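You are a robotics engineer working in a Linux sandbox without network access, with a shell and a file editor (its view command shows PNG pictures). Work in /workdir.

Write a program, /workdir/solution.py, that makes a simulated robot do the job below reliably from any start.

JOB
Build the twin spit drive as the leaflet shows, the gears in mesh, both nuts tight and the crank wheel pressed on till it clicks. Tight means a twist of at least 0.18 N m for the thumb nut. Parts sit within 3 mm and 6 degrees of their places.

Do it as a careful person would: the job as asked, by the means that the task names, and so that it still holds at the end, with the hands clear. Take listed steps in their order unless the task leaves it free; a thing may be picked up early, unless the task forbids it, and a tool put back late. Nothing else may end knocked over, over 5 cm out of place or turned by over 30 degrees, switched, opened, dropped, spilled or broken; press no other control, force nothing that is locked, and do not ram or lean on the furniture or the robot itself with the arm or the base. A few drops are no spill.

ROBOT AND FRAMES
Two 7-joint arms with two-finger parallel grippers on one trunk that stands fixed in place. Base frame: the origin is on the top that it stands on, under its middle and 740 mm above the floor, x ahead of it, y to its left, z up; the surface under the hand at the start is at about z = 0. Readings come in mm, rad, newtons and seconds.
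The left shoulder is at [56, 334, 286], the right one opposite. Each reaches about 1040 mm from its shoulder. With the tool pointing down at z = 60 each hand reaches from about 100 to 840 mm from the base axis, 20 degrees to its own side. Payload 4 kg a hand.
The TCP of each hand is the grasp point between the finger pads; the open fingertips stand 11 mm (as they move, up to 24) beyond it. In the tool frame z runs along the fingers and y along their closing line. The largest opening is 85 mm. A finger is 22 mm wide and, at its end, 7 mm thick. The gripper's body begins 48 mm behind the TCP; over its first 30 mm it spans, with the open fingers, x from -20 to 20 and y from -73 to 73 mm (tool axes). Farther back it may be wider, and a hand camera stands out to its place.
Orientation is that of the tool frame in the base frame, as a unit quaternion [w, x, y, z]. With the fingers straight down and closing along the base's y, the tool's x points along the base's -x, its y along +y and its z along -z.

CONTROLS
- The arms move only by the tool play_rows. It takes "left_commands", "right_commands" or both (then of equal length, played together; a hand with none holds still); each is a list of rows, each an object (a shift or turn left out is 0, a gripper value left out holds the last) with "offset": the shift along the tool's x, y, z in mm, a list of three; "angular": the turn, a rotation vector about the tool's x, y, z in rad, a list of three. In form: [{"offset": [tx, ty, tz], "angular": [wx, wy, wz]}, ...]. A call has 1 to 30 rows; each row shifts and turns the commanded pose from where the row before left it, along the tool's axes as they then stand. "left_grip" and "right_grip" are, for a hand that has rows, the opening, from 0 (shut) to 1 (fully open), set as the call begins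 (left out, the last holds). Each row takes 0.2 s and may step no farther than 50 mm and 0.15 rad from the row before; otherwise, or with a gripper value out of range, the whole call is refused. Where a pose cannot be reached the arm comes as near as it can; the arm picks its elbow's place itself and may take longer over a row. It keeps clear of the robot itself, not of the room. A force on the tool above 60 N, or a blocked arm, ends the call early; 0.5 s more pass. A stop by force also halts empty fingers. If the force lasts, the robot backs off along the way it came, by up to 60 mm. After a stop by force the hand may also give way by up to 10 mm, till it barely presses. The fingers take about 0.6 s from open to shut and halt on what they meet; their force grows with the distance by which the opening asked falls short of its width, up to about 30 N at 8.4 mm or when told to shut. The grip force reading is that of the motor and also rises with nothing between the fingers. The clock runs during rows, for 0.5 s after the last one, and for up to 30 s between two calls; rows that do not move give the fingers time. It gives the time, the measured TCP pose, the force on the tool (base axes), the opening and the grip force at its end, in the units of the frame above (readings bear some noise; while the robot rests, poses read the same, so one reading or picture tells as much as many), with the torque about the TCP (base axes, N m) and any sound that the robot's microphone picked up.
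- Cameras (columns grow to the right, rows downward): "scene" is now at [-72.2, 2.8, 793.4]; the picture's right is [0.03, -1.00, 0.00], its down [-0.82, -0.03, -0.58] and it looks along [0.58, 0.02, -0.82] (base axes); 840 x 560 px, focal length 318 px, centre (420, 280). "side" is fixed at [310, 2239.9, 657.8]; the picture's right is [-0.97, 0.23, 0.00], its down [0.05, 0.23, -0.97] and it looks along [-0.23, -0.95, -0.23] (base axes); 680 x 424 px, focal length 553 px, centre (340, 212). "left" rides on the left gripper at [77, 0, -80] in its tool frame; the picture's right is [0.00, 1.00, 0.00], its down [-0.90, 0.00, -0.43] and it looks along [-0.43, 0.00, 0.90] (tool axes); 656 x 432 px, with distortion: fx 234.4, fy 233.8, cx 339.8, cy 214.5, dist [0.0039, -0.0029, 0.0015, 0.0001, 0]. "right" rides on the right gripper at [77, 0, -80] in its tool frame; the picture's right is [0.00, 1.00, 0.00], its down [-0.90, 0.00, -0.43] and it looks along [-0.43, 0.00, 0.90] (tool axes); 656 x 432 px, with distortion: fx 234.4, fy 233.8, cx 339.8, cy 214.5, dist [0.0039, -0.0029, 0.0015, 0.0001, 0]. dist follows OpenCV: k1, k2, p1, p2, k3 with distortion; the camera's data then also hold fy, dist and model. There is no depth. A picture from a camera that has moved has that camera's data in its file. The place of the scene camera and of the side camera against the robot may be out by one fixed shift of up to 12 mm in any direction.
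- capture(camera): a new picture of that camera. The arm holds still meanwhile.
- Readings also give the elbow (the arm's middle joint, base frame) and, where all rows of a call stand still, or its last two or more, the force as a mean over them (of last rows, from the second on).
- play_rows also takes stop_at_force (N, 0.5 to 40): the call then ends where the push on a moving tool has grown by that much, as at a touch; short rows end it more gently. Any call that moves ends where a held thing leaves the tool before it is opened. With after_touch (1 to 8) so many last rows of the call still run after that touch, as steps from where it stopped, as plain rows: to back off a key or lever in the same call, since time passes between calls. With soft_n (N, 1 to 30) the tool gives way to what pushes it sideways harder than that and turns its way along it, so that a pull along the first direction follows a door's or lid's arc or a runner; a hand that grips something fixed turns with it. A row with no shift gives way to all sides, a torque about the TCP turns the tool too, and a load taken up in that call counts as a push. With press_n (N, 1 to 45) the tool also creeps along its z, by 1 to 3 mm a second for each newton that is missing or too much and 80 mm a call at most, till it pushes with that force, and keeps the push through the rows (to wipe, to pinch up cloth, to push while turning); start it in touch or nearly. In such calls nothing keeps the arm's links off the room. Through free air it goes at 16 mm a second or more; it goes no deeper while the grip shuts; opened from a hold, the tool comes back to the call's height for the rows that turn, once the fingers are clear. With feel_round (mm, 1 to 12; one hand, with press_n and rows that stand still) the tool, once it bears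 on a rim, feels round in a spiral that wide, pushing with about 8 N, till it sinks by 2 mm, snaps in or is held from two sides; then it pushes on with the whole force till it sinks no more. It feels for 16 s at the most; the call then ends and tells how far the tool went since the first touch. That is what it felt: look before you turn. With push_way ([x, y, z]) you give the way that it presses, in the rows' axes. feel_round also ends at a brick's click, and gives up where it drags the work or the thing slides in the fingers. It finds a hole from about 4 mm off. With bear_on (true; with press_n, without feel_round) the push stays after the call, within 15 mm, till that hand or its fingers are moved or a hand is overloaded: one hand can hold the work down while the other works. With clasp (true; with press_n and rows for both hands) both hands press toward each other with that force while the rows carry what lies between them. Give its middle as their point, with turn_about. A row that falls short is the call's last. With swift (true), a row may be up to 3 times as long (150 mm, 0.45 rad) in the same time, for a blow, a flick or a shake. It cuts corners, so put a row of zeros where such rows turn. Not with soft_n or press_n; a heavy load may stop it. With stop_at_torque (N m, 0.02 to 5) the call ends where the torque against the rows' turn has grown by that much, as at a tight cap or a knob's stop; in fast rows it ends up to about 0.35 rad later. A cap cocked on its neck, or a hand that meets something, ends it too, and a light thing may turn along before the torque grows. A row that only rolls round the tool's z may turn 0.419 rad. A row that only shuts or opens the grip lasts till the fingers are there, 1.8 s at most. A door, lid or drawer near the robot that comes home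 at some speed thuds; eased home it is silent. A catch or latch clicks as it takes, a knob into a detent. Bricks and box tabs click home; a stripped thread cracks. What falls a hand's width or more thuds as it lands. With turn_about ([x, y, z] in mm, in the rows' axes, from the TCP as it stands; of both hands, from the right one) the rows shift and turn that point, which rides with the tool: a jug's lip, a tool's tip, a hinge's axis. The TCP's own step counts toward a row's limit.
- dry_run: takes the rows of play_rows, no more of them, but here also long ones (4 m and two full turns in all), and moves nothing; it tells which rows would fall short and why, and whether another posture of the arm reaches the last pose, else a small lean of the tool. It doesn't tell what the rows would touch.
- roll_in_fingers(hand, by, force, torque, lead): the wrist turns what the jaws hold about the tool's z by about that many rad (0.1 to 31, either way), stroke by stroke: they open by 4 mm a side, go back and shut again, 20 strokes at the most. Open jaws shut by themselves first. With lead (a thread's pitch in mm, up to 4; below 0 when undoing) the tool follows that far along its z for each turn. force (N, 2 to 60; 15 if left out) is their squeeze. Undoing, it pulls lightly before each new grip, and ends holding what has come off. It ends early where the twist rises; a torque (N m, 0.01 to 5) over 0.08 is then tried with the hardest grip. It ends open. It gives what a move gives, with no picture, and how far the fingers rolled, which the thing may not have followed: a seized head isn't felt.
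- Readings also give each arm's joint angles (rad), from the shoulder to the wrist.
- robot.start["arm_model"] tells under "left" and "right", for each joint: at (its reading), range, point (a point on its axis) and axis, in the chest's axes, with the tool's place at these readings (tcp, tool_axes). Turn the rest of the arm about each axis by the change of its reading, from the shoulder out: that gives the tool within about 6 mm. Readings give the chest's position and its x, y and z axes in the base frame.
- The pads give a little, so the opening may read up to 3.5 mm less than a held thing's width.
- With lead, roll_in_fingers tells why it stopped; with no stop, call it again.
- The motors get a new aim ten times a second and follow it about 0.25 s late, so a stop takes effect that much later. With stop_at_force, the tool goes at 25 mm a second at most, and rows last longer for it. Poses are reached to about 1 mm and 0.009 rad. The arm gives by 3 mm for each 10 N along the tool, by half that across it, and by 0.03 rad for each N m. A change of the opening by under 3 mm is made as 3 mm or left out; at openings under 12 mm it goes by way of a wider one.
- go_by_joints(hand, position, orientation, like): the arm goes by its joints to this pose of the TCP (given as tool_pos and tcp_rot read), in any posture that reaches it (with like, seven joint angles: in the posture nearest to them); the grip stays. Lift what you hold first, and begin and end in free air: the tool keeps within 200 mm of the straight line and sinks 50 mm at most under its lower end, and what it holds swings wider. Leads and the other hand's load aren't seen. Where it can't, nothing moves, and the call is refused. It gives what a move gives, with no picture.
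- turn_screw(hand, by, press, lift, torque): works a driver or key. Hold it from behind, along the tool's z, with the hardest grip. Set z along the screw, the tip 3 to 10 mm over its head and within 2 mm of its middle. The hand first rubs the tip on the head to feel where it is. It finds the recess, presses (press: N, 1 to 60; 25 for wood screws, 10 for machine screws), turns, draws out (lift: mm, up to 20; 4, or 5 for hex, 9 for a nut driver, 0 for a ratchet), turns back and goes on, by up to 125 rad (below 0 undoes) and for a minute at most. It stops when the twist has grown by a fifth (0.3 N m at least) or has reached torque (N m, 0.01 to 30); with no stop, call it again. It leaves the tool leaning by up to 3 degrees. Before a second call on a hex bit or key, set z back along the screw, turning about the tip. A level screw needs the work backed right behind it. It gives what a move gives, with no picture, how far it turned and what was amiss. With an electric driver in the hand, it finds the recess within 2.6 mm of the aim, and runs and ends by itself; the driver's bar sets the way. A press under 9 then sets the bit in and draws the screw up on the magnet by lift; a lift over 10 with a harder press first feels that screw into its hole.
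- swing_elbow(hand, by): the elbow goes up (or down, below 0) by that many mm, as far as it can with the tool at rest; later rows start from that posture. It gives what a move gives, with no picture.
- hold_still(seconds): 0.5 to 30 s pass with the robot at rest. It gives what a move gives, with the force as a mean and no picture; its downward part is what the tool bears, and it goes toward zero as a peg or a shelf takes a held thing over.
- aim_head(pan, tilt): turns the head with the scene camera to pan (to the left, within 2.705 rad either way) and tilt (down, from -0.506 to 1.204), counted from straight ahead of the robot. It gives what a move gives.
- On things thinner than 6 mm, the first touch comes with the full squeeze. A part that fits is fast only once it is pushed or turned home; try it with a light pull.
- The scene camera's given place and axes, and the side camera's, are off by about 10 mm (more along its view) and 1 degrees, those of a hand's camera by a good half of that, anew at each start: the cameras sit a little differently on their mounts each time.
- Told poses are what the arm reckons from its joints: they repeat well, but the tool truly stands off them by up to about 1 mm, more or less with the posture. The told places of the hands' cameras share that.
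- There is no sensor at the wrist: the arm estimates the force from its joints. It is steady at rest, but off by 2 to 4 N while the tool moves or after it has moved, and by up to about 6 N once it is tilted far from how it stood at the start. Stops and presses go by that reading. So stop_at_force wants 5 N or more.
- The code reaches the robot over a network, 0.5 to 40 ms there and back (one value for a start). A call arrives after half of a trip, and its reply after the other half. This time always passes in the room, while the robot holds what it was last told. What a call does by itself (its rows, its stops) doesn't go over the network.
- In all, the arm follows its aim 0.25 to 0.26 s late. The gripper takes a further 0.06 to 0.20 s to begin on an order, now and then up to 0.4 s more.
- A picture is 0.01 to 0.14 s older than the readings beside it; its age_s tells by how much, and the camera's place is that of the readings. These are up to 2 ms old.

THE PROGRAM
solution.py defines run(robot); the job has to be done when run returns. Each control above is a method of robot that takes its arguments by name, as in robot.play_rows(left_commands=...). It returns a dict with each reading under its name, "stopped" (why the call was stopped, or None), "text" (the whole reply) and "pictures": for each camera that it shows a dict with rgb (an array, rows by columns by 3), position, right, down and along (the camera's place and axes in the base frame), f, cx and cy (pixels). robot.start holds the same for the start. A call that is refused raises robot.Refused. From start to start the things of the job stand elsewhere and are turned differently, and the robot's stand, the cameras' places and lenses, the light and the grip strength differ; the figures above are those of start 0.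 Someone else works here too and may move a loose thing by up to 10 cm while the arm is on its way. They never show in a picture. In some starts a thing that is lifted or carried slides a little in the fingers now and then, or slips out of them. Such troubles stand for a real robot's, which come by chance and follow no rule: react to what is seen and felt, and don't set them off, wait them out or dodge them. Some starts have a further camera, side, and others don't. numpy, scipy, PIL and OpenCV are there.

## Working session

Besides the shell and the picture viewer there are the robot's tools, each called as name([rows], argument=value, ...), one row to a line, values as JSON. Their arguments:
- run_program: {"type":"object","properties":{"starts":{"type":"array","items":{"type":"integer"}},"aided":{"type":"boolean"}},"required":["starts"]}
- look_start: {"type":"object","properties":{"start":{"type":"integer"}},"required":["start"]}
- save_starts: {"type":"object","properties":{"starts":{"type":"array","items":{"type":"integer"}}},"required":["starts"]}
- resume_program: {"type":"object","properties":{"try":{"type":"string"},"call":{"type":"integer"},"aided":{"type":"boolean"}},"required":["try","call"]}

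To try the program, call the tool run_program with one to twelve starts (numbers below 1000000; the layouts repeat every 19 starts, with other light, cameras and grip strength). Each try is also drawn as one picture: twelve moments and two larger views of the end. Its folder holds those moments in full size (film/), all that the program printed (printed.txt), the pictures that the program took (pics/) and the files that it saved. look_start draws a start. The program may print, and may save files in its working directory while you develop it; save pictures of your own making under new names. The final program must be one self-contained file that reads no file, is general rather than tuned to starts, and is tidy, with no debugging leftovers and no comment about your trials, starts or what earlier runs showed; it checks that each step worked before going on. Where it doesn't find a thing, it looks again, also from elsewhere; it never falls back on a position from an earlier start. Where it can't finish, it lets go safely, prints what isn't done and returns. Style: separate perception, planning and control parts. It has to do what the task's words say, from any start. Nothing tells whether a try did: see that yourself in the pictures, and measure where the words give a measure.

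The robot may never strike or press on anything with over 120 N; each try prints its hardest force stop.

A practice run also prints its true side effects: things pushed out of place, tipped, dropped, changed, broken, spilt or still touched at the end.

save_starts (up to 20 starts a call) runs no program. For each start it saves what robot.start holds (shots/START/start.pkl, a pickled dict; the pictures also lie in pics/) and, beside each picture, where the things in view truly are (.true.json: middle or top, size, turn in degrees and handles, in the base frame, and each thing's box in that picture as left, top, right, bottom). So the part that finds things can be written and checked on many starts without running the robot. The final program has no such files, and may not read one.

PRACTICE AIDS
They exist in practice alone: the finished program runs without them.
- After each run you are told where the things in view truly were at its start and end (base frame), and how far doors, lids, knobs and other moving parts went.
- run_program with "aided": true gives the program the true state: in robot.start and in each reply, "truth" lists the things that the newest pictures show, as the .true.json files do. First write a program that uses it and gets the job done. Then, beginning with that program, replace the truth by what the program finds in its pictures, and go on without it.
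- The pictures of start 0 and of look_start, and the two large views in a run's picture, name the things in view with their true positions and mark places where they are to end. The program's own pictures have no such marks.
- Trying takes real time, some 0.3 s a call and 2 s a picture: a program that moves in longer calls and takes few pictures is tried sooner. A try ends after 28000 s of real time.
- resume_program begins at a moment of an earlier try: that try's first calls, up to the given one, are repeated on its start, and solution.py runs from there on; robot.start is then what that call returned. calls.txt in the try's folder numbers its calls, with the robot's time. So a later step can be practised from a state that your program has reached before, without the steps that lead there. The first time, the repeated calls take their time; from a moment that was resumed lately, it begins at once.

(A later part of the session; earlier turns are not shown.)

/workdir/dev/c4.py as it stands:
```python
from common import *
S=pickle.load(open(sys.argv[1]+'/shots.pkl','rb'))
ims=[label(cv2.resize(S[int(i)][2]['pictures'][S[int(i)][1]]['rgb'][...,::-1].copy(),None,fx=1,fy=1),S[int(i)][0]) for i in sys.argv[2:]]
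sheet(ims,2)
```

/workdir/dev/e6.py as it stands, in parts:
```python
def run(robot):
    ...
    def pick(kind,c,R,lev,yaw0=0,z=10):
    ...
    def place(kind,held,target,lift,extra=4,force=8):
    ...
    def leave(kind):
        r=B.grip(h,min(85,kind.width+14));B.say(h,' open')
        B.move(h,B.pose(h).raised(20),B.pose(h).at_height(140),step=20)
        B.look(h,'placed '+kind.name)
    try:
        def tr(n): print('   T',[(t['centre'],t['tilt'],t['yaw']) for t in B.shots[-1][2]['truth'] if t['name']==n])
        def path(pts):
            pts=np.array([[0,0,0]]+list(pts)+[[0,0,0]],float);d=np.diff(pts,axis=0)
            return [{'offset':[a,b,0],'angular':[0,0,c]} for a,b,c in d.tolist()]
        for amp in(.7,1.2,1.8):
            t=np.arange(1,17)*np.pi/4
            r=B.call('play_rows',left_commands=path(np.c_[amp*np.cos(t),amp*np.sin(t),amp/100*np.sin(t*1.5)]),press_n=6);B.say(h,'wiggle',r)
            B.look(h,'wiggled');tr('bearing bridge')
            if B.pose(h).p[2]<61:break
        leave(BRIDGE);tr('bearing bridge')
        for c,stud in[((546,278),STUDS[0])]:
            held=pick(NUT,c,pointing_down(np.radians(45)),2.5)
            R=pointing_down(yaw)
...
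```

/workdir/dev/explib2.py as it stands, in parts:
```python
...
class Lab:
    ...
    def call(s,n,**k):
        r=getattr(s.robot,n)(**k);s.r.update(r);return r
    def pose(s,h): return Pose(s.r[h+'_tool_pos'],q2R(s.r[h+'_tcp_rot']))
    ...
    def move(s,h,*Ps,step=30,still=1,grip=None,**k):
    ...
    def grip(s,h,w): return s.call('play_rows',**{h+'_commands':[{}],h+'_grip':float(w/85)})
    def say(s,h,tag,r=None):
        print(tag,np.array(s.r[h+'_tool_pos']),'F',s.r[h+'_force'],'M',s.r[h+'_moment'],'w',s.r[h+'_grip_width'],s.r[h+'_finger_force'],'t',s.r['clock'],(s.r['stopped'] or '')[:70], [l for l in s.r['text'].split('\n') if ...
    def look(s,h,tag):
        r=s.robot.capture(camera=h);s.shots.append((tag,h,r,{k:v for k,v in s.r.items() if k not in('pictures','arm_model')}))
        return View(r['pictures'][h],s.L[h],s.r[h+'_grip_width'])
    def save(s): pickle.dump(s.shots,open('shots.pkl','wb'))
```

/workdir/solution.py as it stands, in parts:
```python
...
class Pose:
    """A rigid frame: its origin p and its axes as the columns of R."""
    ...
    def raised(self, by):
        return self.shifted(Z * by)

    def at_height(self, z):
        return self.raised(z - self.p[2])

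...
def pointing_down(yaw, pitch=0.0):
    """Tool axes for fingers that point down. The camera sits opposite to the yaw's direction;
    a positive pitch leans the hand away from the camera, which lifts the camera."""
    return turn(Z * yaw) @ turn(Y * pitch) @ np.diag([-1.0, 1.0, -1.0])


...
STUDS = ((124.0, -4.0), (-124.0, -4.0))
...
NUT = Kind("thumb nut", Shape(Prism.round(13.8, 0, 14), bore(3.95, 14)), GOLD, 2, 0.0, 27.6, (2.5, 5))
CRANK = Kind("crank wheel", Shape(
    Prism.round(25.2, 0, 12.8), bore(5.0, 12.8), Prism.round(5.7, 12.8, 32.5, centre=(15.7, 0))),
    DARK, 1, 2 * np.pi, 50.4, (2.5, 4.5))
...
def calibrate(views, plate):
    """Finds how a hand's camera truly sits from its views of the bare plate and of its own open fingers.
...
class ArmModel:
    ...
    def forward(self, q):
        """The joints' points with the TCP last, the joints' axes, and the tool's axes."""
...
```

```bash
cd /workdir; grep " 190.7" runs/008_start16/calls.txt
python3 - <<'E'
s=open('dev/e6.py').read()
a=s.index("        for amp in")
s=s[:a]+'''        B.move(h,B.pose(h).at_height(130))
        for c,stud,gy in[((498,316),STUDS[0],45),((554,362),STUDS[1],-80)]:
            held=pick(NUT,c,pointing_down(np.radians(gy)),2.5)
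            R=pointing_down(yaw)
            place(NUT,held,Pose(P([*stud,48]),R@held.R),12.5,extra=0);tr('thumb nut')
            for i in range(5):
                r=B.call('roll_in_fingers',hand=h,by=12,force=20,torque=.25,lead=1.25);B.say(h,' roll',r)
                B.look(h,'rolled');tr('thumb nut')
            leave(NUT)
    finally: B.save()
'''
open('dev/e7.py','w').write(s)
E
cat src/*.py dev/explib2.py dev/e7.py > solution.py
```

```text
131 190.7 s play_rows
```

resume_program(try="008_start16", call=131, aided=true)

```text
start 16: the program ran to its end; ended at 602 s after 49 calls; force stops 0; side effects: none; picture: runs/009_start16/film.png
truly, at the start (base frame, mm): spit drive plate middle [488.0, 31.0, 30.0], turned -20.0 degrees; spit gear middle [529.0, -404.0, 31.0], turned 41.0 degrees; idler gear middle [366.0, -349.0, 23.0], turned -137.0 degrees; drive gear middle [476.0, -284.0, 35.0], turned 96.0 degrees; idler gear middle [356.0, -222.0, 22.0], turned -27.0 degrees; spit gear middle [466.0, -192.0, 31.0], turned 96.0 degrees; spacer sleeve middle [523.0, 184.0, 23.0], turned -116.0 degrees; spacer sleeve middle [472.0, 416.0, 23.0], turned 101.0 degrees; bearing bridge middle [443.0, 307.0, 24.0], turned 99.0 degrees; thumb nut middle [554.0, 362.0, 17.0], turned -35.0 degrees; thumb nut middle [546.0, 278.0, 17.0], turned 22.0 degrees; crank wheel middle [533.0, 437.0, 27.0], turned -53.0 degrees; bridge board middle [500.0, 316.0, 10.0], turned 99.0 degrees; gear board middle [427.0, -290.0, 9.0], turned 96.0 degrees; spit drive leaflet middle [180.0, 24.0, 133.0], turned 86.0 degrees
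truly, at the end (base frame, mm): spit drive plate middle [488.0, 31.0, 30.0], turned -20.0 degrees; spit gear middle [560.0, 0.0, 36.0], turned 37.0 degrees; idler gear middle [532.0, 37.0, 27.0], turned -142.0 degrees; drive gear middle [487.0, 27.0, 40.0], turned 100.0 degrees; idler gear middle [458.0, 63.0, 27.0], turned -27.0 degrees; spit gear middle [413.0, 54.0, 36.0], turned 94.0 degrees; spacer sleeve middle [603.0, -16.0, 28.0], turned -146.0 degrees; spacer sleeve middle [370.0, 70.0, 28.0], turned 73.0 degrees; bearing bridge middle [486.0, 27.0, 44.0], turned 160.0 degrees; thumb nut middle [370.0, 71.0, 55.0], turned 3.0 degrees; thumb nut middle [603.0, -16.0, 55.0], turned -67.0 degrees; crank wheel middle [539.0, 438.0, 27.0], turned -54.0 degrees; spit drive leaflet middle [180.0, 24.0, 133.0], turned 86.0 degrees; bridge board middle [506.0, 318.0, 10.0], turned 98.0 degrees; gear board middle [427.0, -290.0, 9.0], turned 96.0 degrees; plate board middle [305.0, 210.0, -177.0], turned 90.0 degrees
], 0, -35.0), ([603.0, -16.0, 55.0], 0, 59.0)]
 roll [602.7 -15.5  73.1] F [0.9, 2.8, -0.7] M [-0.54, 0.19, 0.04] w 41.0 0.1 t 384.6 the twist at the wrist rose to the torque asked for ['fingers rolled: 1.972', 'strokes: 4']
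   T [([554.0, 362.0, 17.0], 0, -35.0), ([603.0, -16.0, 55.0], 0, -65.0)]
 roll [602.8 -15.6  72.7] F [0.7, 1.8, -1.6] M [-0.17, 0.12, 0.1] w 41.0 0.1 t 396.0 the twist at the wrist rose to the torque asked for ['fingers rolled: 0.035', 'strokes: 2']
   T [([554.0, 362.0, 17.0], 0, -35.0), ([603.0, -16.0, 55.0], 0, -67.0)]
 open [602.8 -15.6  72.6] F [0.8, 1.7, -1.7] M [-0.15, 0.14, 0.11] w 41.0 0.1 t 396.7  
thumb nut [553.9  361.82  10.  ] 0.7690487700224717
 at grasp [554.4 361.1  38.5] F [0.7, 0.5, 4.5] M [-0.2, 0.19, 0.25] w 45.6 0.8 t 405.3  
 shut [555.3 361.3  40.7] F [0.8, 0.5, 8.0] M [-0.3, 0.38, 0.03] w 27.3 41.7 t 406.9  
 held [ 0.81 -1.42 30.69] [ 0.05  0.04 32.4 ] 0.8991507948332057 0.4654444789231397 0.5047344448369285
 above [370.5  70.5  95.9] F [-0.2, 2.5, -1.0] M [-0.41, 0.07, 0.19] w 27.3 41.5 t 413.1  
 down [370.8  70.8  86.2] F [0.0, 1.3, 0.2] M [-0.26, 0.05, 0.14] w 26.9 41.7 t 415.0 stopped in row 6 (left hand): the force on the tool changed by as much 
 left [0.81 0.54 5.8 ]
   T [([370.0, 71.0, 63.0], 0, 31.0), ([603.0, -16.0, 55.0], 0, -67.0)]
 roll [369.7  70.8  84. ] F [1.1, 0.9, 1.1] M [-0.08, 0.04, 0.14] w 41.0 0.1 t 463.2  ['fingers rolled: 12.008', 'strokes: 5']
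   T [([370.0, 71.0, 60.0], 0, 65.0), ([603.0, -16.0, 55.0], 0, -67.0)]
 roll [369.6  70.6  81.3] F [-0.4, 0.4, -1.0] M [-0.21, -0.08, 0.16] w 41.0 0.0 t 511.9  ['fingers rolled: 12.008', 'strokes: 5']
   T [([370.0, 71.0, 58.0], 0, 98.0), ([603.0, -16.0, 55.0], 0, -67.0)]
 roll [369.5  71.2  78.6] F [-0.5, 0.1, 0.7] M [-0.08, -0.05, 0.12] w 41.0 0.1 t 570.0  ['fingers rolled: 12.008', 'strokes: 6']
   T [([370.0, 71.0, 55.0], 0, 130.0), ([603.0, -16.0, 55.0], 0, -67.0)]
 roll [369.3  71.4  78.5] F [0.6, 1.2, 0.3] M [-0.2, 0.12, 0.07] w 41.0 0.0 t 587.6 the twist at the wrist rose to the torque asked for ['fingers rolled: 2.478', 'strokes: 3']
   T [([370.0, 71.0, 55.0], 0, 4.0), ([603.0, -16.0, 55.0], 0, -67.0)]
 roll [369.2  71.3  78.3] F [1.2, 1.7, -0.3] M [-0.27, 0.18, 0.02] w 41.0 0.0 t 599.2 the twist at the wrist rose to the torque asked for ['fingers rolled: 0.017', 'strokes: 2']
   T [([370.0, 71.0, 55.0], 0, 3.0), ([603.0, -16.0, 55.0], 0, -67.0)]
 open [369.1  71.3  78.2] F [1.3, 1.5, -0.3] M [-0.25, 0.2, 0.01] w 41.0 0.0 t 600.0
```

```bash
cd /workdir; cut -c1-210 runs/009_start16/printed.txt | head -19; python3 dev/c4.py runs/009_start16 0 1 2 7 10 11
```

```text
thumb nut [498.04 315.43  10.  ] 0.7948084308282873
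 at grasp [498.  315.6  36.8] F [0.4, 1.2, 1.0] M [-0.11, 0.05, 0.2] w 45.6 0.0 t 196.2  
 shut [498.  315.6  36.7] F [0.8, 1.5, 0.6] M [-0.2, 0.13, 0.16] w 27.3 41.7 t 197.8  
 held [ 0.13 -0.24 26.7 ] [ 0.2   0.09 26.85] 0.9357969881411561 0.4575561658344238 1.2755427357143845
 above [602.3 -15.8  90.3] F [1.6, 2.2, 0.5] M [-0.24, 0.14, 0.26] w 27.3 41.5 t 204.1  
 down [602.7 -15.3  82.5] F [1.1, 1.9, -0.3] M [-0.22, 0.09, 0.19] w 26.9 41.6 t 205.9 stopped in row 6 (left hand): the force on the tool changed by as much 
 left [-0.06  0.75  7.65]
   T [([554.0, 362.0, 17.0], 0, -35.0), ([603.0, -16.0, 63.0], 0, -41.0)]
 roll [602.7 -15.2  79.6] F [0.3, 1.6, 0.6] M [-0.35, -0.02, 0.21] w 41.0 0.0 t 254.2  ['fingers rolled: 12.008', 'strokes: 5']
   T [([554.0, 362.0, 17.0], 0, -35.0), ([603.0, -16.0, 60.0], 0, -6.0)]
 roll [603.6 -15.1  76.9] F [0.6, 2.3, 0.4] M [-0.37, 0.07, 0.08] w 41.0 0.0 t 302.8  ['fingers rolled: 12.008', 'strokes: 5']
   T [([554.0, 362.0, 17.0], 0, -35.0), ([603.0, -16.0, 58.0], 0, 27.0)]
 roll [602.2 -15.1  74.2] F [0.8, 1.5, 0.2] M [-0.14, 0.07, 0.16] w 41.0 0.0 t 360.1  ['fingers rolled: 12.008', 'strokes: 5']
   T [([554.0, 362.0, 17.0], 0, -35.0), ([603.0, -16.0, 55.0], 0, 59.0)]
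 roll [602.7 -15.5  73.1] F [0.9, 2.8, -0.7] M [-0.54, 0.19, 0.04] w 41.0 0.1 t 384.6 the twist at the wrist rose to the torque asked for ['fingers rolled: 1.972', 'strokes: 4']
   T [([554.0, 362.0, 17.0], 0, -35.0), ([603.0, -16.0, 55.0], 0, -65.0)]
 roll [602.8 -15.6  72.7] F [0.7, 1.8, -1.6] M [-0.17, 0.12, 0.1] w 41.0 0.1 t 396.0 the twist at the wrist rose to the torque asked for ['fingers rolled: 0.035', 'strokes: 2']
   T [([554.0, 362.0, 17.0], 0, -35.0), ([603.0, -16.0, 55.0], 0, -67.0)]
 open [602.8 -15.6  72.6] F [0.8, 1.7, -1.7] M [-0.15, 0.14, 0.11] w 41.0 0.1 t 396.7  
```

View /workdir/v/a.png

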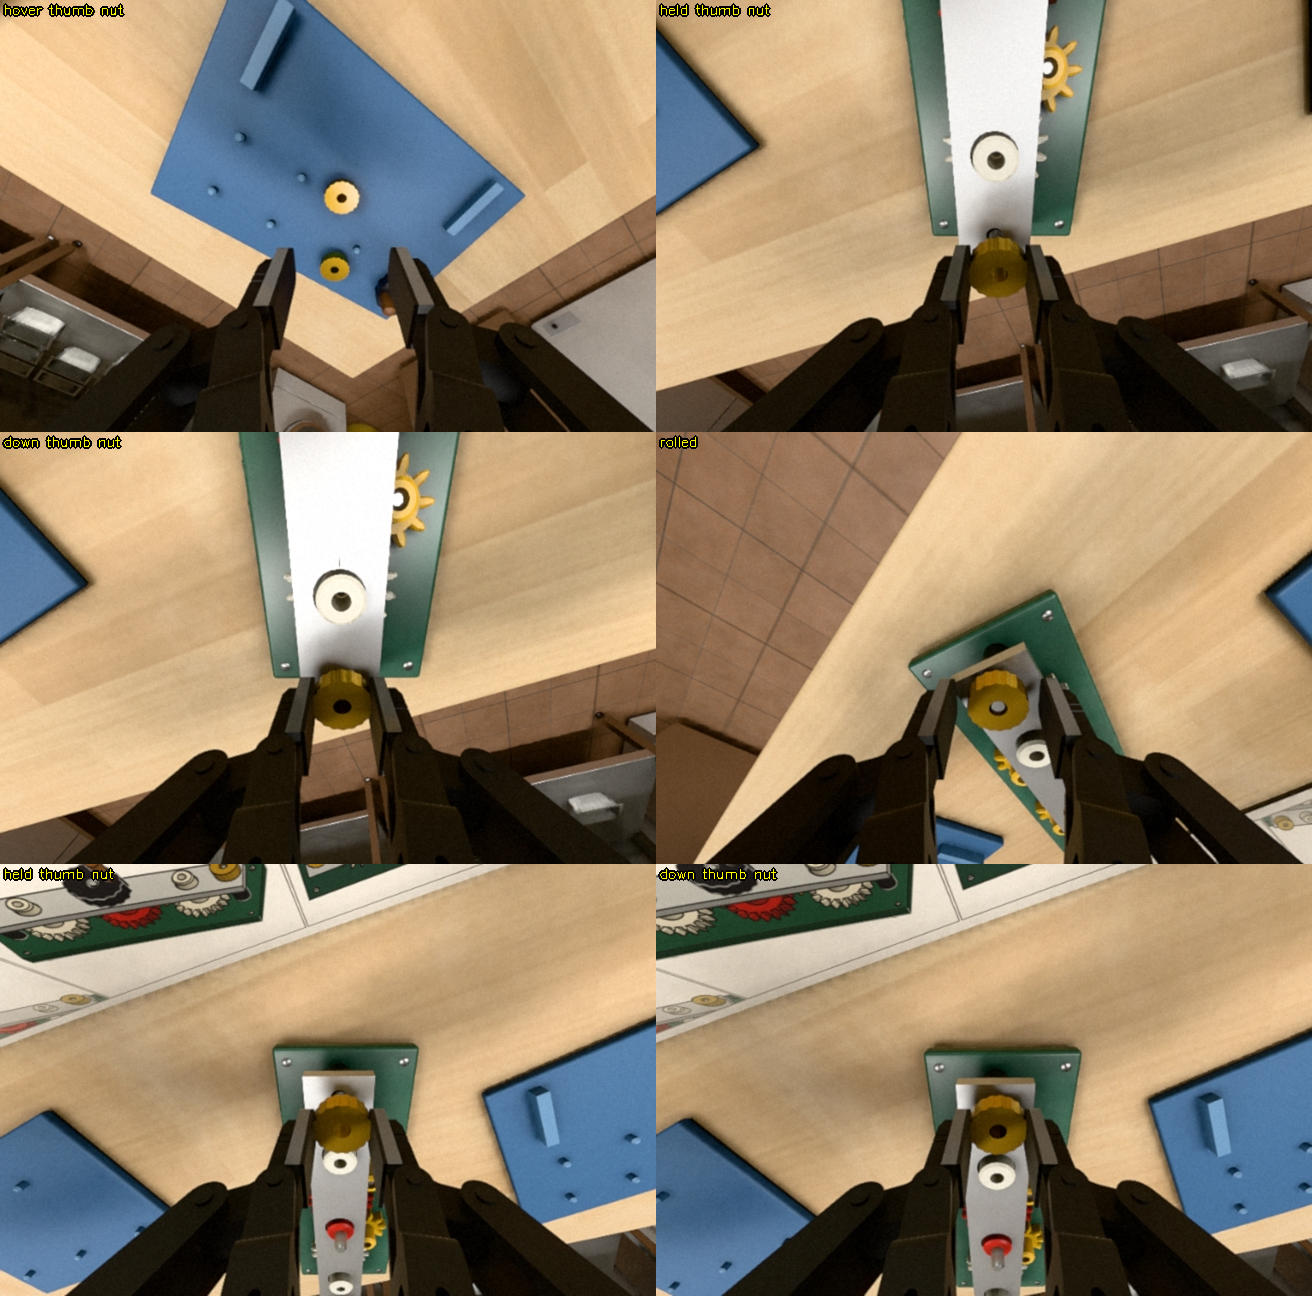

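```bash
cd /workdir
python3 - <<'E'
s=open('dev/e6.py').read()
a=s.index("        for amp in")
s=s[:a]+'''        B.move(h,B.pose(h).at_height(130))
        held=pick(CRANK,(533,437),pointing_down(np.radians(-53)),2.5,np.radians(-53))
        R=pointing_down(yaw)
        goal=place(CRANK,held,Pose(P([0,-4,52.5]),R@held.R),13,extra=0);tr('crank wheel')
        for f in(10,15,20,25,30):
            r=B.call('play_rows',left_commands=[{}]*5,press_n=f);B.say(h,'press %d'%f,r);B.look(h,'pressed');tr('crank wheel')
            if 'click' in r['text']:print(r['text'][-400:]);break
        r=B.move(h,B.pose(h).raised(4),step=2);B.say(h,'pull',r);B.look(h,'pulled');tr('crank wheel');tr('drive gear')
        r=B.move(h,B.pose(h).raised(-3),step=2,stop_at_force=6)
        leave(CRANK)
        for c,stud,gy in[((498,316),STUDS[0],45)]:
            held=pick(NUT,c,pointing_down(np.radians(gy)),2.5)
            R=pointing_down(yaw)
            place(NUT,held,Pose(P([*stud,48]),R@held.R),12.5,extra=0);tr('thumb nut')
            for i in range(8):
                q=B.r[h+'_joint angles'][6]
                sg=B.A[h].forward(B.r[h+'_joint angles'])[1][0,6]@B.pose(h).axis
                room=2.9-q*sg;n=int(np.ceil(room/.41))
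                r=B.call('play_rows',left_commands=[{'offset':[0,0,room/n*1.25/6.283],'angular':[0,0,room/n]}]*n,stop_at_torque=.2);B.say(h,' turn %.2f'%room,r)
                if r['stopped']:break
                B.grip(h,36);q=B.r[h+'_joint angles'][6];room=2.9+q*sg;n=int(np.ceil(room/.41))
                r=B.call('play_rows',left_commands=[{'angular':[0,0,-room/n]}]*n);B.say(h,' back',r)
                B.look(h,'rolled');tr('thumb nut');B.grip(h,0)
            r=B.call('roll_in_fingers',hand=h,by=3,force=20,torque=.3,lead=1.25);B.say(h,' roll',r);B.look(h,'rolled');tr('thumb nut')
            leave(NUT)
    finally: B.save()
'''
open('dev/e8.py','w').write(s)
E
cat src/*.py dev/explib2.py dev/e8.py > solution.py
```

```text
(no output)
```

resume_program(try="008_start16", call=131, aided=true)

```text
start 16: the program ran to its end; ended at 264 s after 50 calls; force stops 0; side effects: none; picture: runs/010_start16/film.png
truly, at the start (base frame, mm): spit drive plate middle [488.0, 31.0, 30.0], turned -20.0 degrees; spit gear middle [529.0, -404.0, 31.0], turned 41.0 degrees; idler gear middle [366.0, -349.0, 23.0], turned -137.0 degrees; drive gear middle [476.0, -284.0, 35.0], turned 96.0 degrees; idler gear middle [356.0, -222.0, 22.0], turned -27.0 degrees; spit gear middle [466.0, -192.0, 31.0], turned 96.0 degrees; spacer sleeve middle [523.0, 184.0, 23.0], turned -116.0 degrees; spacer sleeve middle [472.0, 416.0, 23.0], turned 101.0 degrees; bearing bridge middle [443.0, 307.0, 24.0], turned 99.0 degrees; thumb nut middle [554.0, 362.0, 17.0], turned -35.0 degrees; thumb nut middle [546.0, 278.0, 17.0], turned 22.0 degrees; crank wheel middle [533.0, 437.0, 27.0], turned -53.0 degrees; bridge board middle [500.0, 316.0, 10.0], turned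 99.0 degrees; gear board middle [427.0, -290.0, 9.0], turned 96.0 degrees; spit drive leaflet middle [180.0, 24.0, 133.0], turned 86.0 degrees
truly, at the end (base frame, mm): spit drive plate middle [488.0, 31.0, 30.0], turned -20.0 degrees; spit gear middle [560.0, 0.0, 36.0], turned 37.0 degrees; idler gear middle [532.0, 36.0, 27.0], turned -144.0 degrees; drive gear middle [486.0, 27.0, 40.0], turned 99.0 degrees; idler gear middle [458.0, 63.0, 27.0], turned -27.0 degrees; spit gear middle [413.0, 54.0, 36.0], turned 94.0 degrees; spacer sleeve middle [603.0, -16.0, 28.0], turned -147.0 degrees; spacer sleeve middle [370.0, 70.0, 28.0], turned 73.0 degrees; bearing bridge middle [486.0, 26.0, 44.0], turned 160.0 degrees; thumb nut middle [554.0, 362.0, 17.0], turned -35.0 degrees; thumb nut middle [603.0, -16.0, 60.0], turned 40.0 degrees; crank wheel middle [486.0, 27.0, 70.0], turned -21.0 degrees; gear board middle [427.0, -290.0, 9.0], turned 96.0 degrees; bridge board middle [500.0, 316.0, 10.0], turned 99.0 degrees; green t-shirt middle [309.0, -633.0, 32.0], its own corners (two of the hem, then the upper outer ends) [[305.0, -554.0, 1.0], [313.0, -626.0, 1.0], [211.0, -682.0, 1.0], [386.0, -578.0, 1.0]], the middle of its top edge [287.0, -717.0, 5.0], 20% lying open; spit drive leaflet middle [180.0, 24.0, 133.0], turned 86.0 degrees
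 41.4 t 208.4  
 left [ 0.31 -0.    1.72]
   T [([487.0, 27.0, 71.0], 0, -21.0)]
press 10 [488.1  27.   77.3] F [1.0, -0.2, 10.1] M [0.05, 0.15, 0.05] w 51.9 42.3 t 209.9  []
   T [([487.0, 27.0, 71.0], 0, -21.0)]
press 15 [488.3  27.   77.2] F [0.0, 0.3, 13.8] M [0.04, 0.18, 0.03] w 51.9 42.0 t 211.5  []
   T [([487.0, 27.0, 71.0], 0, -21.0)]
press 20 [488.2  26.9  75.9] F [-1.2, 1.7, 19.1] M [0.15, 0.23, 0.03] w 51.9 41.7 t 213.0  ['heard: snap']
   T [([487.0, 27.0, 70.0], 0, -21.0)]
press 25 [488.4  26.8  75.5] F [-2.4, 2.7, 23.9] M [0.09, 0.23, 0.0] w 51.9 41.3 t 214.6  []
   T [([487.0, 27.0, 70.0], 0, -21.0)]
press 30 [489.2  26.3  68.4] F [-0.7, 3.0, 25.2] M [-0.16, 0.32, 0.08] w 51.9 39.9 t 216.1  ['the left upper arm leant on something, up to 6 N']
   T [([487.0, 27.0, 70.0], 0, -21.0)]
pull [489.   26.7  68.3] F [0.1, 2.3, 20.1] M [-0.14, 0.23, 0.06] w 51.9 40.8 t 217.2  ['the left upper arm leant on something, up to 6 N']
   T [([487.0, 27.0, 70.0], 0, -21.0)]
   T [([486.0, 27.0, 40.0], 0, 99.0)]
 open [488.8  26.8  68.3] F [0.9, 2.2, 2.6] M [-0.29, 0.1, -0.01] w 64.4 0.0 t 219.9  
thumb nut [498.1 315.5  10. ] 0.7965182397641983
 at grasp [498.1 315.3  36.7] F [0.3, 0.5, 1.3] M [-0.32, 0.05, 0.2] w 45.6 0.1 t 226.8  
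 shut [498.  315.3  36.7] F [0.1, 0.6, 1.1] M [-0.33, -0.03, 0.17] w 27.3 41.8 t 227.8  
 held [-0.24  0.12 26.7 ] [-0.43  0.17 27.13] 0.48259745240429786 0.4956324426802764 0.4079729833027262
 above [602.6 -16.3  91.1] F [-0.4, 1.6, -0.6] M [-0.21, -0.01, 0.17] w 27.3 42.0 t 234.0  
 down [602.1 -15.2  82.1] F [1.5, 1.7, 2.2] M [-0.27, 0.23, 0.17] w 26.9 42.6 t 235.8 stopped in row 6 (left hand): the force on the tool changed by as much 
 left [0.02 0.7  6.97]
   T [([554.0, 362.0, 17.0], 0, -35.0), ([603.0, -16.0, 63.0], 0, -41.0)]
 turn 5.69 [601.7 -16.1  80.3] F [-0.9, 1.5, -0.4] M [-0.24, -0.1, 0.0] w 26.9 41.6 t 242.8  []
 back [602.  -16.6  79.9] F [2.7, 2.2, 0.4] M [-0.46, 0.41, 0.06] w 35.5 0.1 t 248.6  []
   T [([554.0, 362.0, 17.0], 0, -35.0), ([603.0, -16.0, 61.0], 0, -5.0)]
 turn 4.92 [602.2 -15.6  80.3] F [0.8, 1.0, 1.1] M [-0.24, -0.02, 0.22] w 28.1 41.7 t 253.4 stopped in row 7 (left hand): the torque grew by the amount asked; the []
 roll [602.7 -15.9  79.8] F [1.9, 1.8, 0.9] M [-0.31, 0.2, 0.05] w 41.7 0.0 t 262.2  ['fingers rolled: 3.002', 'strokes: 2']
   T [([554.0, 362.0, 17.0], 0, -35.0), ([603.0, -16.0, 60.0], 0, 40.0)]
 open [602.8 -15.9  79.8] F [2.0, 1.7, 0.9] M [-0.29, 0.22, 0.05] w 41.7 0.0 t 262.9
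```

```bash
cd /workdir; cut -c1-190 runs/010_start16/printed.txt | head -40
```

```text
crank wheel [533.07 436.99  10.  ] 0.5201200327238078
 at grasp [533.5 436.   33.1] F [0.1, 1.7, 0.8] M [-0.35, 0.07, 0.23] w 68.6 0.1 t 198.2  
 shut [533.4 435.9  33.2] F [-1.0, 1.0, 0.8] M [-0.27, -0.11, 0.21] w 51.9 41.5 t 199.8  
 held [ 1.13  0.32 23.2 ] [ 1.48 -0.16 23.18] 1.2637648594753645 0.36735197703914946 0.0
 above [487.3  27.3  92.1] F [1.0, 0.6, -0.1] M [-0.14, 0.1, 0.2] w 51.9 41.8 t 206.7  
 down [488.   27.   77.4] F [0.9, -0.1, 3.6] M [-0.01, 0.14, 0.06] w 51.9 41.4 t 208.4  
 left [ 0.31 -0.    1.72]
   T [([487.0, 27.0, 71.0], 0, -21.0)]
press 10 [488.1  27.   77.3] F [1.0, -0.2, 10.1] M [0.05, 0.15, 0.05] w 51.9 42.3 t 209.9  []
   T [([487.0, 27.0, 71.0], 0, -21.0)]
press 15 [488.3  27.   77.2] F [0.0, 0.3, 13.8] M [0.04, 0.18, 0.03] w 51.9 42.0 t 211.5  []
   T [([487.0, 27.0, 71.0], 0, -21.0)]
press 20 [488.2  26.9  75.9] F [-1.2, 1.7, 19.1] M [0.15, 0.23, 0.03] w 51.9 41.7 t 213.0  ['heard: snap']
   T [([487.0, 27.0, 70.0], 0, -21.0)]
press 25 [488.4  26.8  75.5] F [-2.4, 2.7, 23.9] M [0.09, 0.23, 0.0] w 51.9 41.3 t 214.6  []
   T [([487.0, 27.0, 70.0], 0, -21.0)]
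press 30 [489.2  26.3  68.4] F [-0.7, 3.0, 25.2] M [-0.16, 0.32, 0.08] w 51.9 39.9 t 216.1  ['the left upper arm leant on something, up to 6 N']
   T [([487.0, 27.0, 70.0], 0, -21.0)]
pull [489.   26.7  68.3] F [0.1, 2.3, 20.1] M [-0.14, 0.23, 0.06] w 51.9 40.8 t 217.2  ['the left upper arm leant on something, up to 6 N']
   T [([487.0, 27.0, 70.0], 0, -21.0)]
   T [([486.0, 27.0, 40.0], 0, 99.0)]
 open [488.8  26.8  68.3] F [0.9, 2.2, 2.6] M [-0.29, 0.1, -0.01] w 64.4 0.0 t 219.9  
thumb nut [498.1 315.5  10. ] 0.7965182397641983
 at grasp [498.1 315.3  36.7] F [0.3, 0.5, 1.3] M [-0.32, 0.05, 0.2] w 45.6 0.1 t 226.8  
 shut [498.  315.3  36.7] F [0.1, 0.6, 1.1] M [-0.33, -0.03, 0.17] w 27.3 41.8 t 227.8  
 held [-0.24  0.12 26.7 ] [-0.43  0.17 27.13] 0.48259745240429786 0.4956324426802764 0.4079729833027262
 above [602.6 -16.3  91.1] F [-0.4, 1.6, -0.6] M [-0.21, -0.01, 0.17] w 27.3 42.0 t 234.0  
 down [602.1 -15.2  82.1] F [1.5, 1.7, 2.2] M [-0.27, 0.23, 0.17] w 26.9 42.6 t 235.8 stopped in row 6 (left hand): the force on the tool changed by as much 
 left [0.02 0.7  6.97]
   T [([554.0, 362.0, 17.0], 0, -35.0), ([603.0, -16.0, 63.0], 0, -41.0)]
 turn 5.69 [601.7 -16.1  80.3] F [-0.9, 1.5, -0.4] M [-0.24, -0.1, 0.0] w 26.9 41.6 t 242.8  []
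 back [602.  -16.6  79.9] F [2.7, 2.2, 0.4] M [-0.46, 0.41, 0.06] w 35.5 0.1 t 248.6  []
   T [([554.0, 362.0, 17.0], 0, -35.0), ([603.0, -16.0, 61.0], 0, -5.0)]
 turn 4.92 [602.2 -15.6  80.3] F [0.8, 1.0, 1.1] M [-0.24, -0.02, 0.22] w 28.1 41.7 t 253.4 stopped in row 7 (left hand): the torque grew by the amount asked; the []
 roll [602.7 -15.9  79.8] F [1.9, 1.8, 0.9] M [-0.31, 0.2, 0.05] w 41.7 0.0 t 262.2  ['fingers rolled: 3.002', 'strokes: 2']
   T [([554.0, 362.0, 17.0], 0, -35.0), ([603.0, -16.0, 60.0], 0, 40.0)]
 open [602.8 -15.9  79.8] F [2.0, 1.7, 0.9] M [-0.29, 0.22, 0.05] w 41.7 0.0 t 262.9  
```

```bash
cd /workdir
cat > dev/c5.py <<'E'
from common import *
S=pickle.load(open('runs/010_start16/shots.pkl','rb'))
for s in S[:10]: print(s[0],s[3]['left_tool_pos'],s[3]['left_elbow'],s[3]['left_joint angles'],s[3]['right_tool_pos'],s[3]['right_elbow'],[k for k in s[3] if not k.startswith(('left_','right_'))])
print(S[5][3]['text'][:900])
E
python3 dev/c5.py | cut -c1-330; python3 dev/c4.py runs/010_start16 1 7
```

```text
hover crank wheel [534.2, 438.0, 130.6] [393.9, 160.1, 477.0] [0.501, 1.084, 1.503, 1.655, -1.086, 1.475, -1.101] [450.3, -399.7, 299.9] [147.0, -373.0, 694.8] ['stopped', 'text', 'clock', "left joints allow a turn about the tool's z of", 'chest position', 'chest axes', 'truth']
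held crank wheel [487.7, 26.3, 96.8] [186.1, -57.1, 395.1] [1.286, 1.293, 1.623, 1.552, -1.3, 1.63, -2.505] [450.3, -399.6, 299.9] [147.0, -373.0, 694.8] ['stopped', 'text', 'clock', "left joints allow a turn about the tool's z of", 'chest position', 'chest axes', 'truth']
down crank wheel [488.0, 27.0, 77.4] [185.9, -59.3, 384.9] [1.286, 1.318, 1.597, 1.569, -1.323, 1.597, -2.496] [450.3, -399.7, 299.9] [147.0, -373.0, 694.8] ['stopped', 'text', 'clock', "left joints allow a turn about the tool's z of", 'chest position', 'chest axes', 'truth']
pressed [488.1, 27.0, 77.3] [186.0, -58.9, 386.1] [1.288, 1.316, 1.595, 1.573, -1.323, 1.593, -2.494] [450.2, -399.7, 299.9] [147.0, -373.0, 694.8] ['stopped', 'text', 'clock', "left joints allow a turn about the tool's z of", 'chest position', 'chest axes', 'truth']
pressed [488.3, 27.0, 77.2] [186.0, -58.9, 386.1] [1.286, 1.316, 1.593, 1.573, -1.323, 1.593, -2.494] [450.2, -399.7, 299.9] [147.0, -373.0, 694.8] ['stopped', 'text', 'clock', "left joints allow a turn about the tool's z of", 'chest position', 'chest axes', 'truth']
pressed [488.2, 26.9, 75.9] [185.0, -59.1, 384.9] [1.288, 1.316, 1.592, 1.573, -1.323, 1.59, -2.494] [450.2, -399.7, 300.0] [147.0, -373.0, 694.8] ['stopped', 'text', 'clock', "left joints allow a turn about the tool's z of", 'chest position', 'chest axes', 'truth', 'heard']
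pressed [488.4, 26.8, 75.5] [186.0, -59.2, 385.9] [1.286, 1.316, 1.588, 1.576, -1.326, 1.588, -2.492] [450.2, -399.7, 300.0] [147.0, -373.0, 694.8] ['stopped', 'text', 'clock', "left joints allow a turn about the tool's z of", 'chest position', 'chest axes', 'truth', 'heard']
pressed [489.2, 26.3, 68.4] [185.8, -59.9, 380.9] [1.288, 1.326, 1.58, 1.576, -1.333, 1.574, -2.496] [450.2, -399.7, 300.0] [147.0, -373.0, 694.8] ['stopped', 'text', 'clock', "left joints allow a turn about the tool's z of", 'chest position', 'chest axes', 'truth', 'heard', 'the left upper arm leant on something, up to 6 N']
pulled [489.0, 26.7, 68.3] [185.9, -60.0, 383.1] [1.288, 1.321, 1.573, 1.576, -1.326, 1.569, -2.498] [450.2, -399.7, 300.0] [147.0, -373.0, 694.8] ['stopped', 'text', 'clock', "left joints allow a turn about the tool's z of", 'chest position', 'chest axes', 'truth', 'heard', 'the left upper arm leant on something, up to 6 N']
placed crank wheel [487.9, 27.8, 127.4] [185.2, -49.0, 419.1] [1.283, 1.232, 1.63, 1.517, -1.234, 1.649, -2.531] [450.3, -399.7, 299.8] [147.0, -373.0, 694.8] ['stopped', 'text', 'clock', "left joints allow a turn about the tool's z of", 'chest position', 'chest axes', 'truth', 'heard', 'the left upper arm leant on something, up
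clock: 213.0
left_tool_pos: [488.2, 26.9, 75.9]
left_tcp_rot: [0.002, 0.177, 0.984, -0.003]
left_force: [-1.2, 1.7, 19.1]
left_mean force: [-1.23, 1.28, 17.94]
left_moment: [0.15, 0.23, 0.03]
left_grip_width: 51.9
left_finger_force: 41.7
left_joint angles: [1.288, 1.316, 1.592, 1.573, -1.323, 1.59, -2.494]
left_elbow: [185.0, -59.1, 384.9]
right_tool_pos: [450.2, -399.7, 300.0]
right_tcp_rot: [0.003, 0.181, 0.984, 0.001]
right_force: [0.5, -0.4, 1.3]
right_mean force: [0.47, -0.43, 1.26]
right_moment: [0.0, 0.26, -0.02]
right_grip_width: 31.6
right_finger_force: 0.0
right_joint angles: [-0.403, 0.237, -0.281, 1.62, 0.065, 1.288, 2.892]
right_elbow: [147.0, -373.0, 694.8]
left joints allow a turn about the tool's z of: [6.283, -0.524]
chest position: [-0.1, -0.0, 285.8]
chest axes: [[1.0, 0.0, 0.0003], [0.0, 1.0, 0.0], [-0.0003, 0.0, 1.0]]
heard: snap
```

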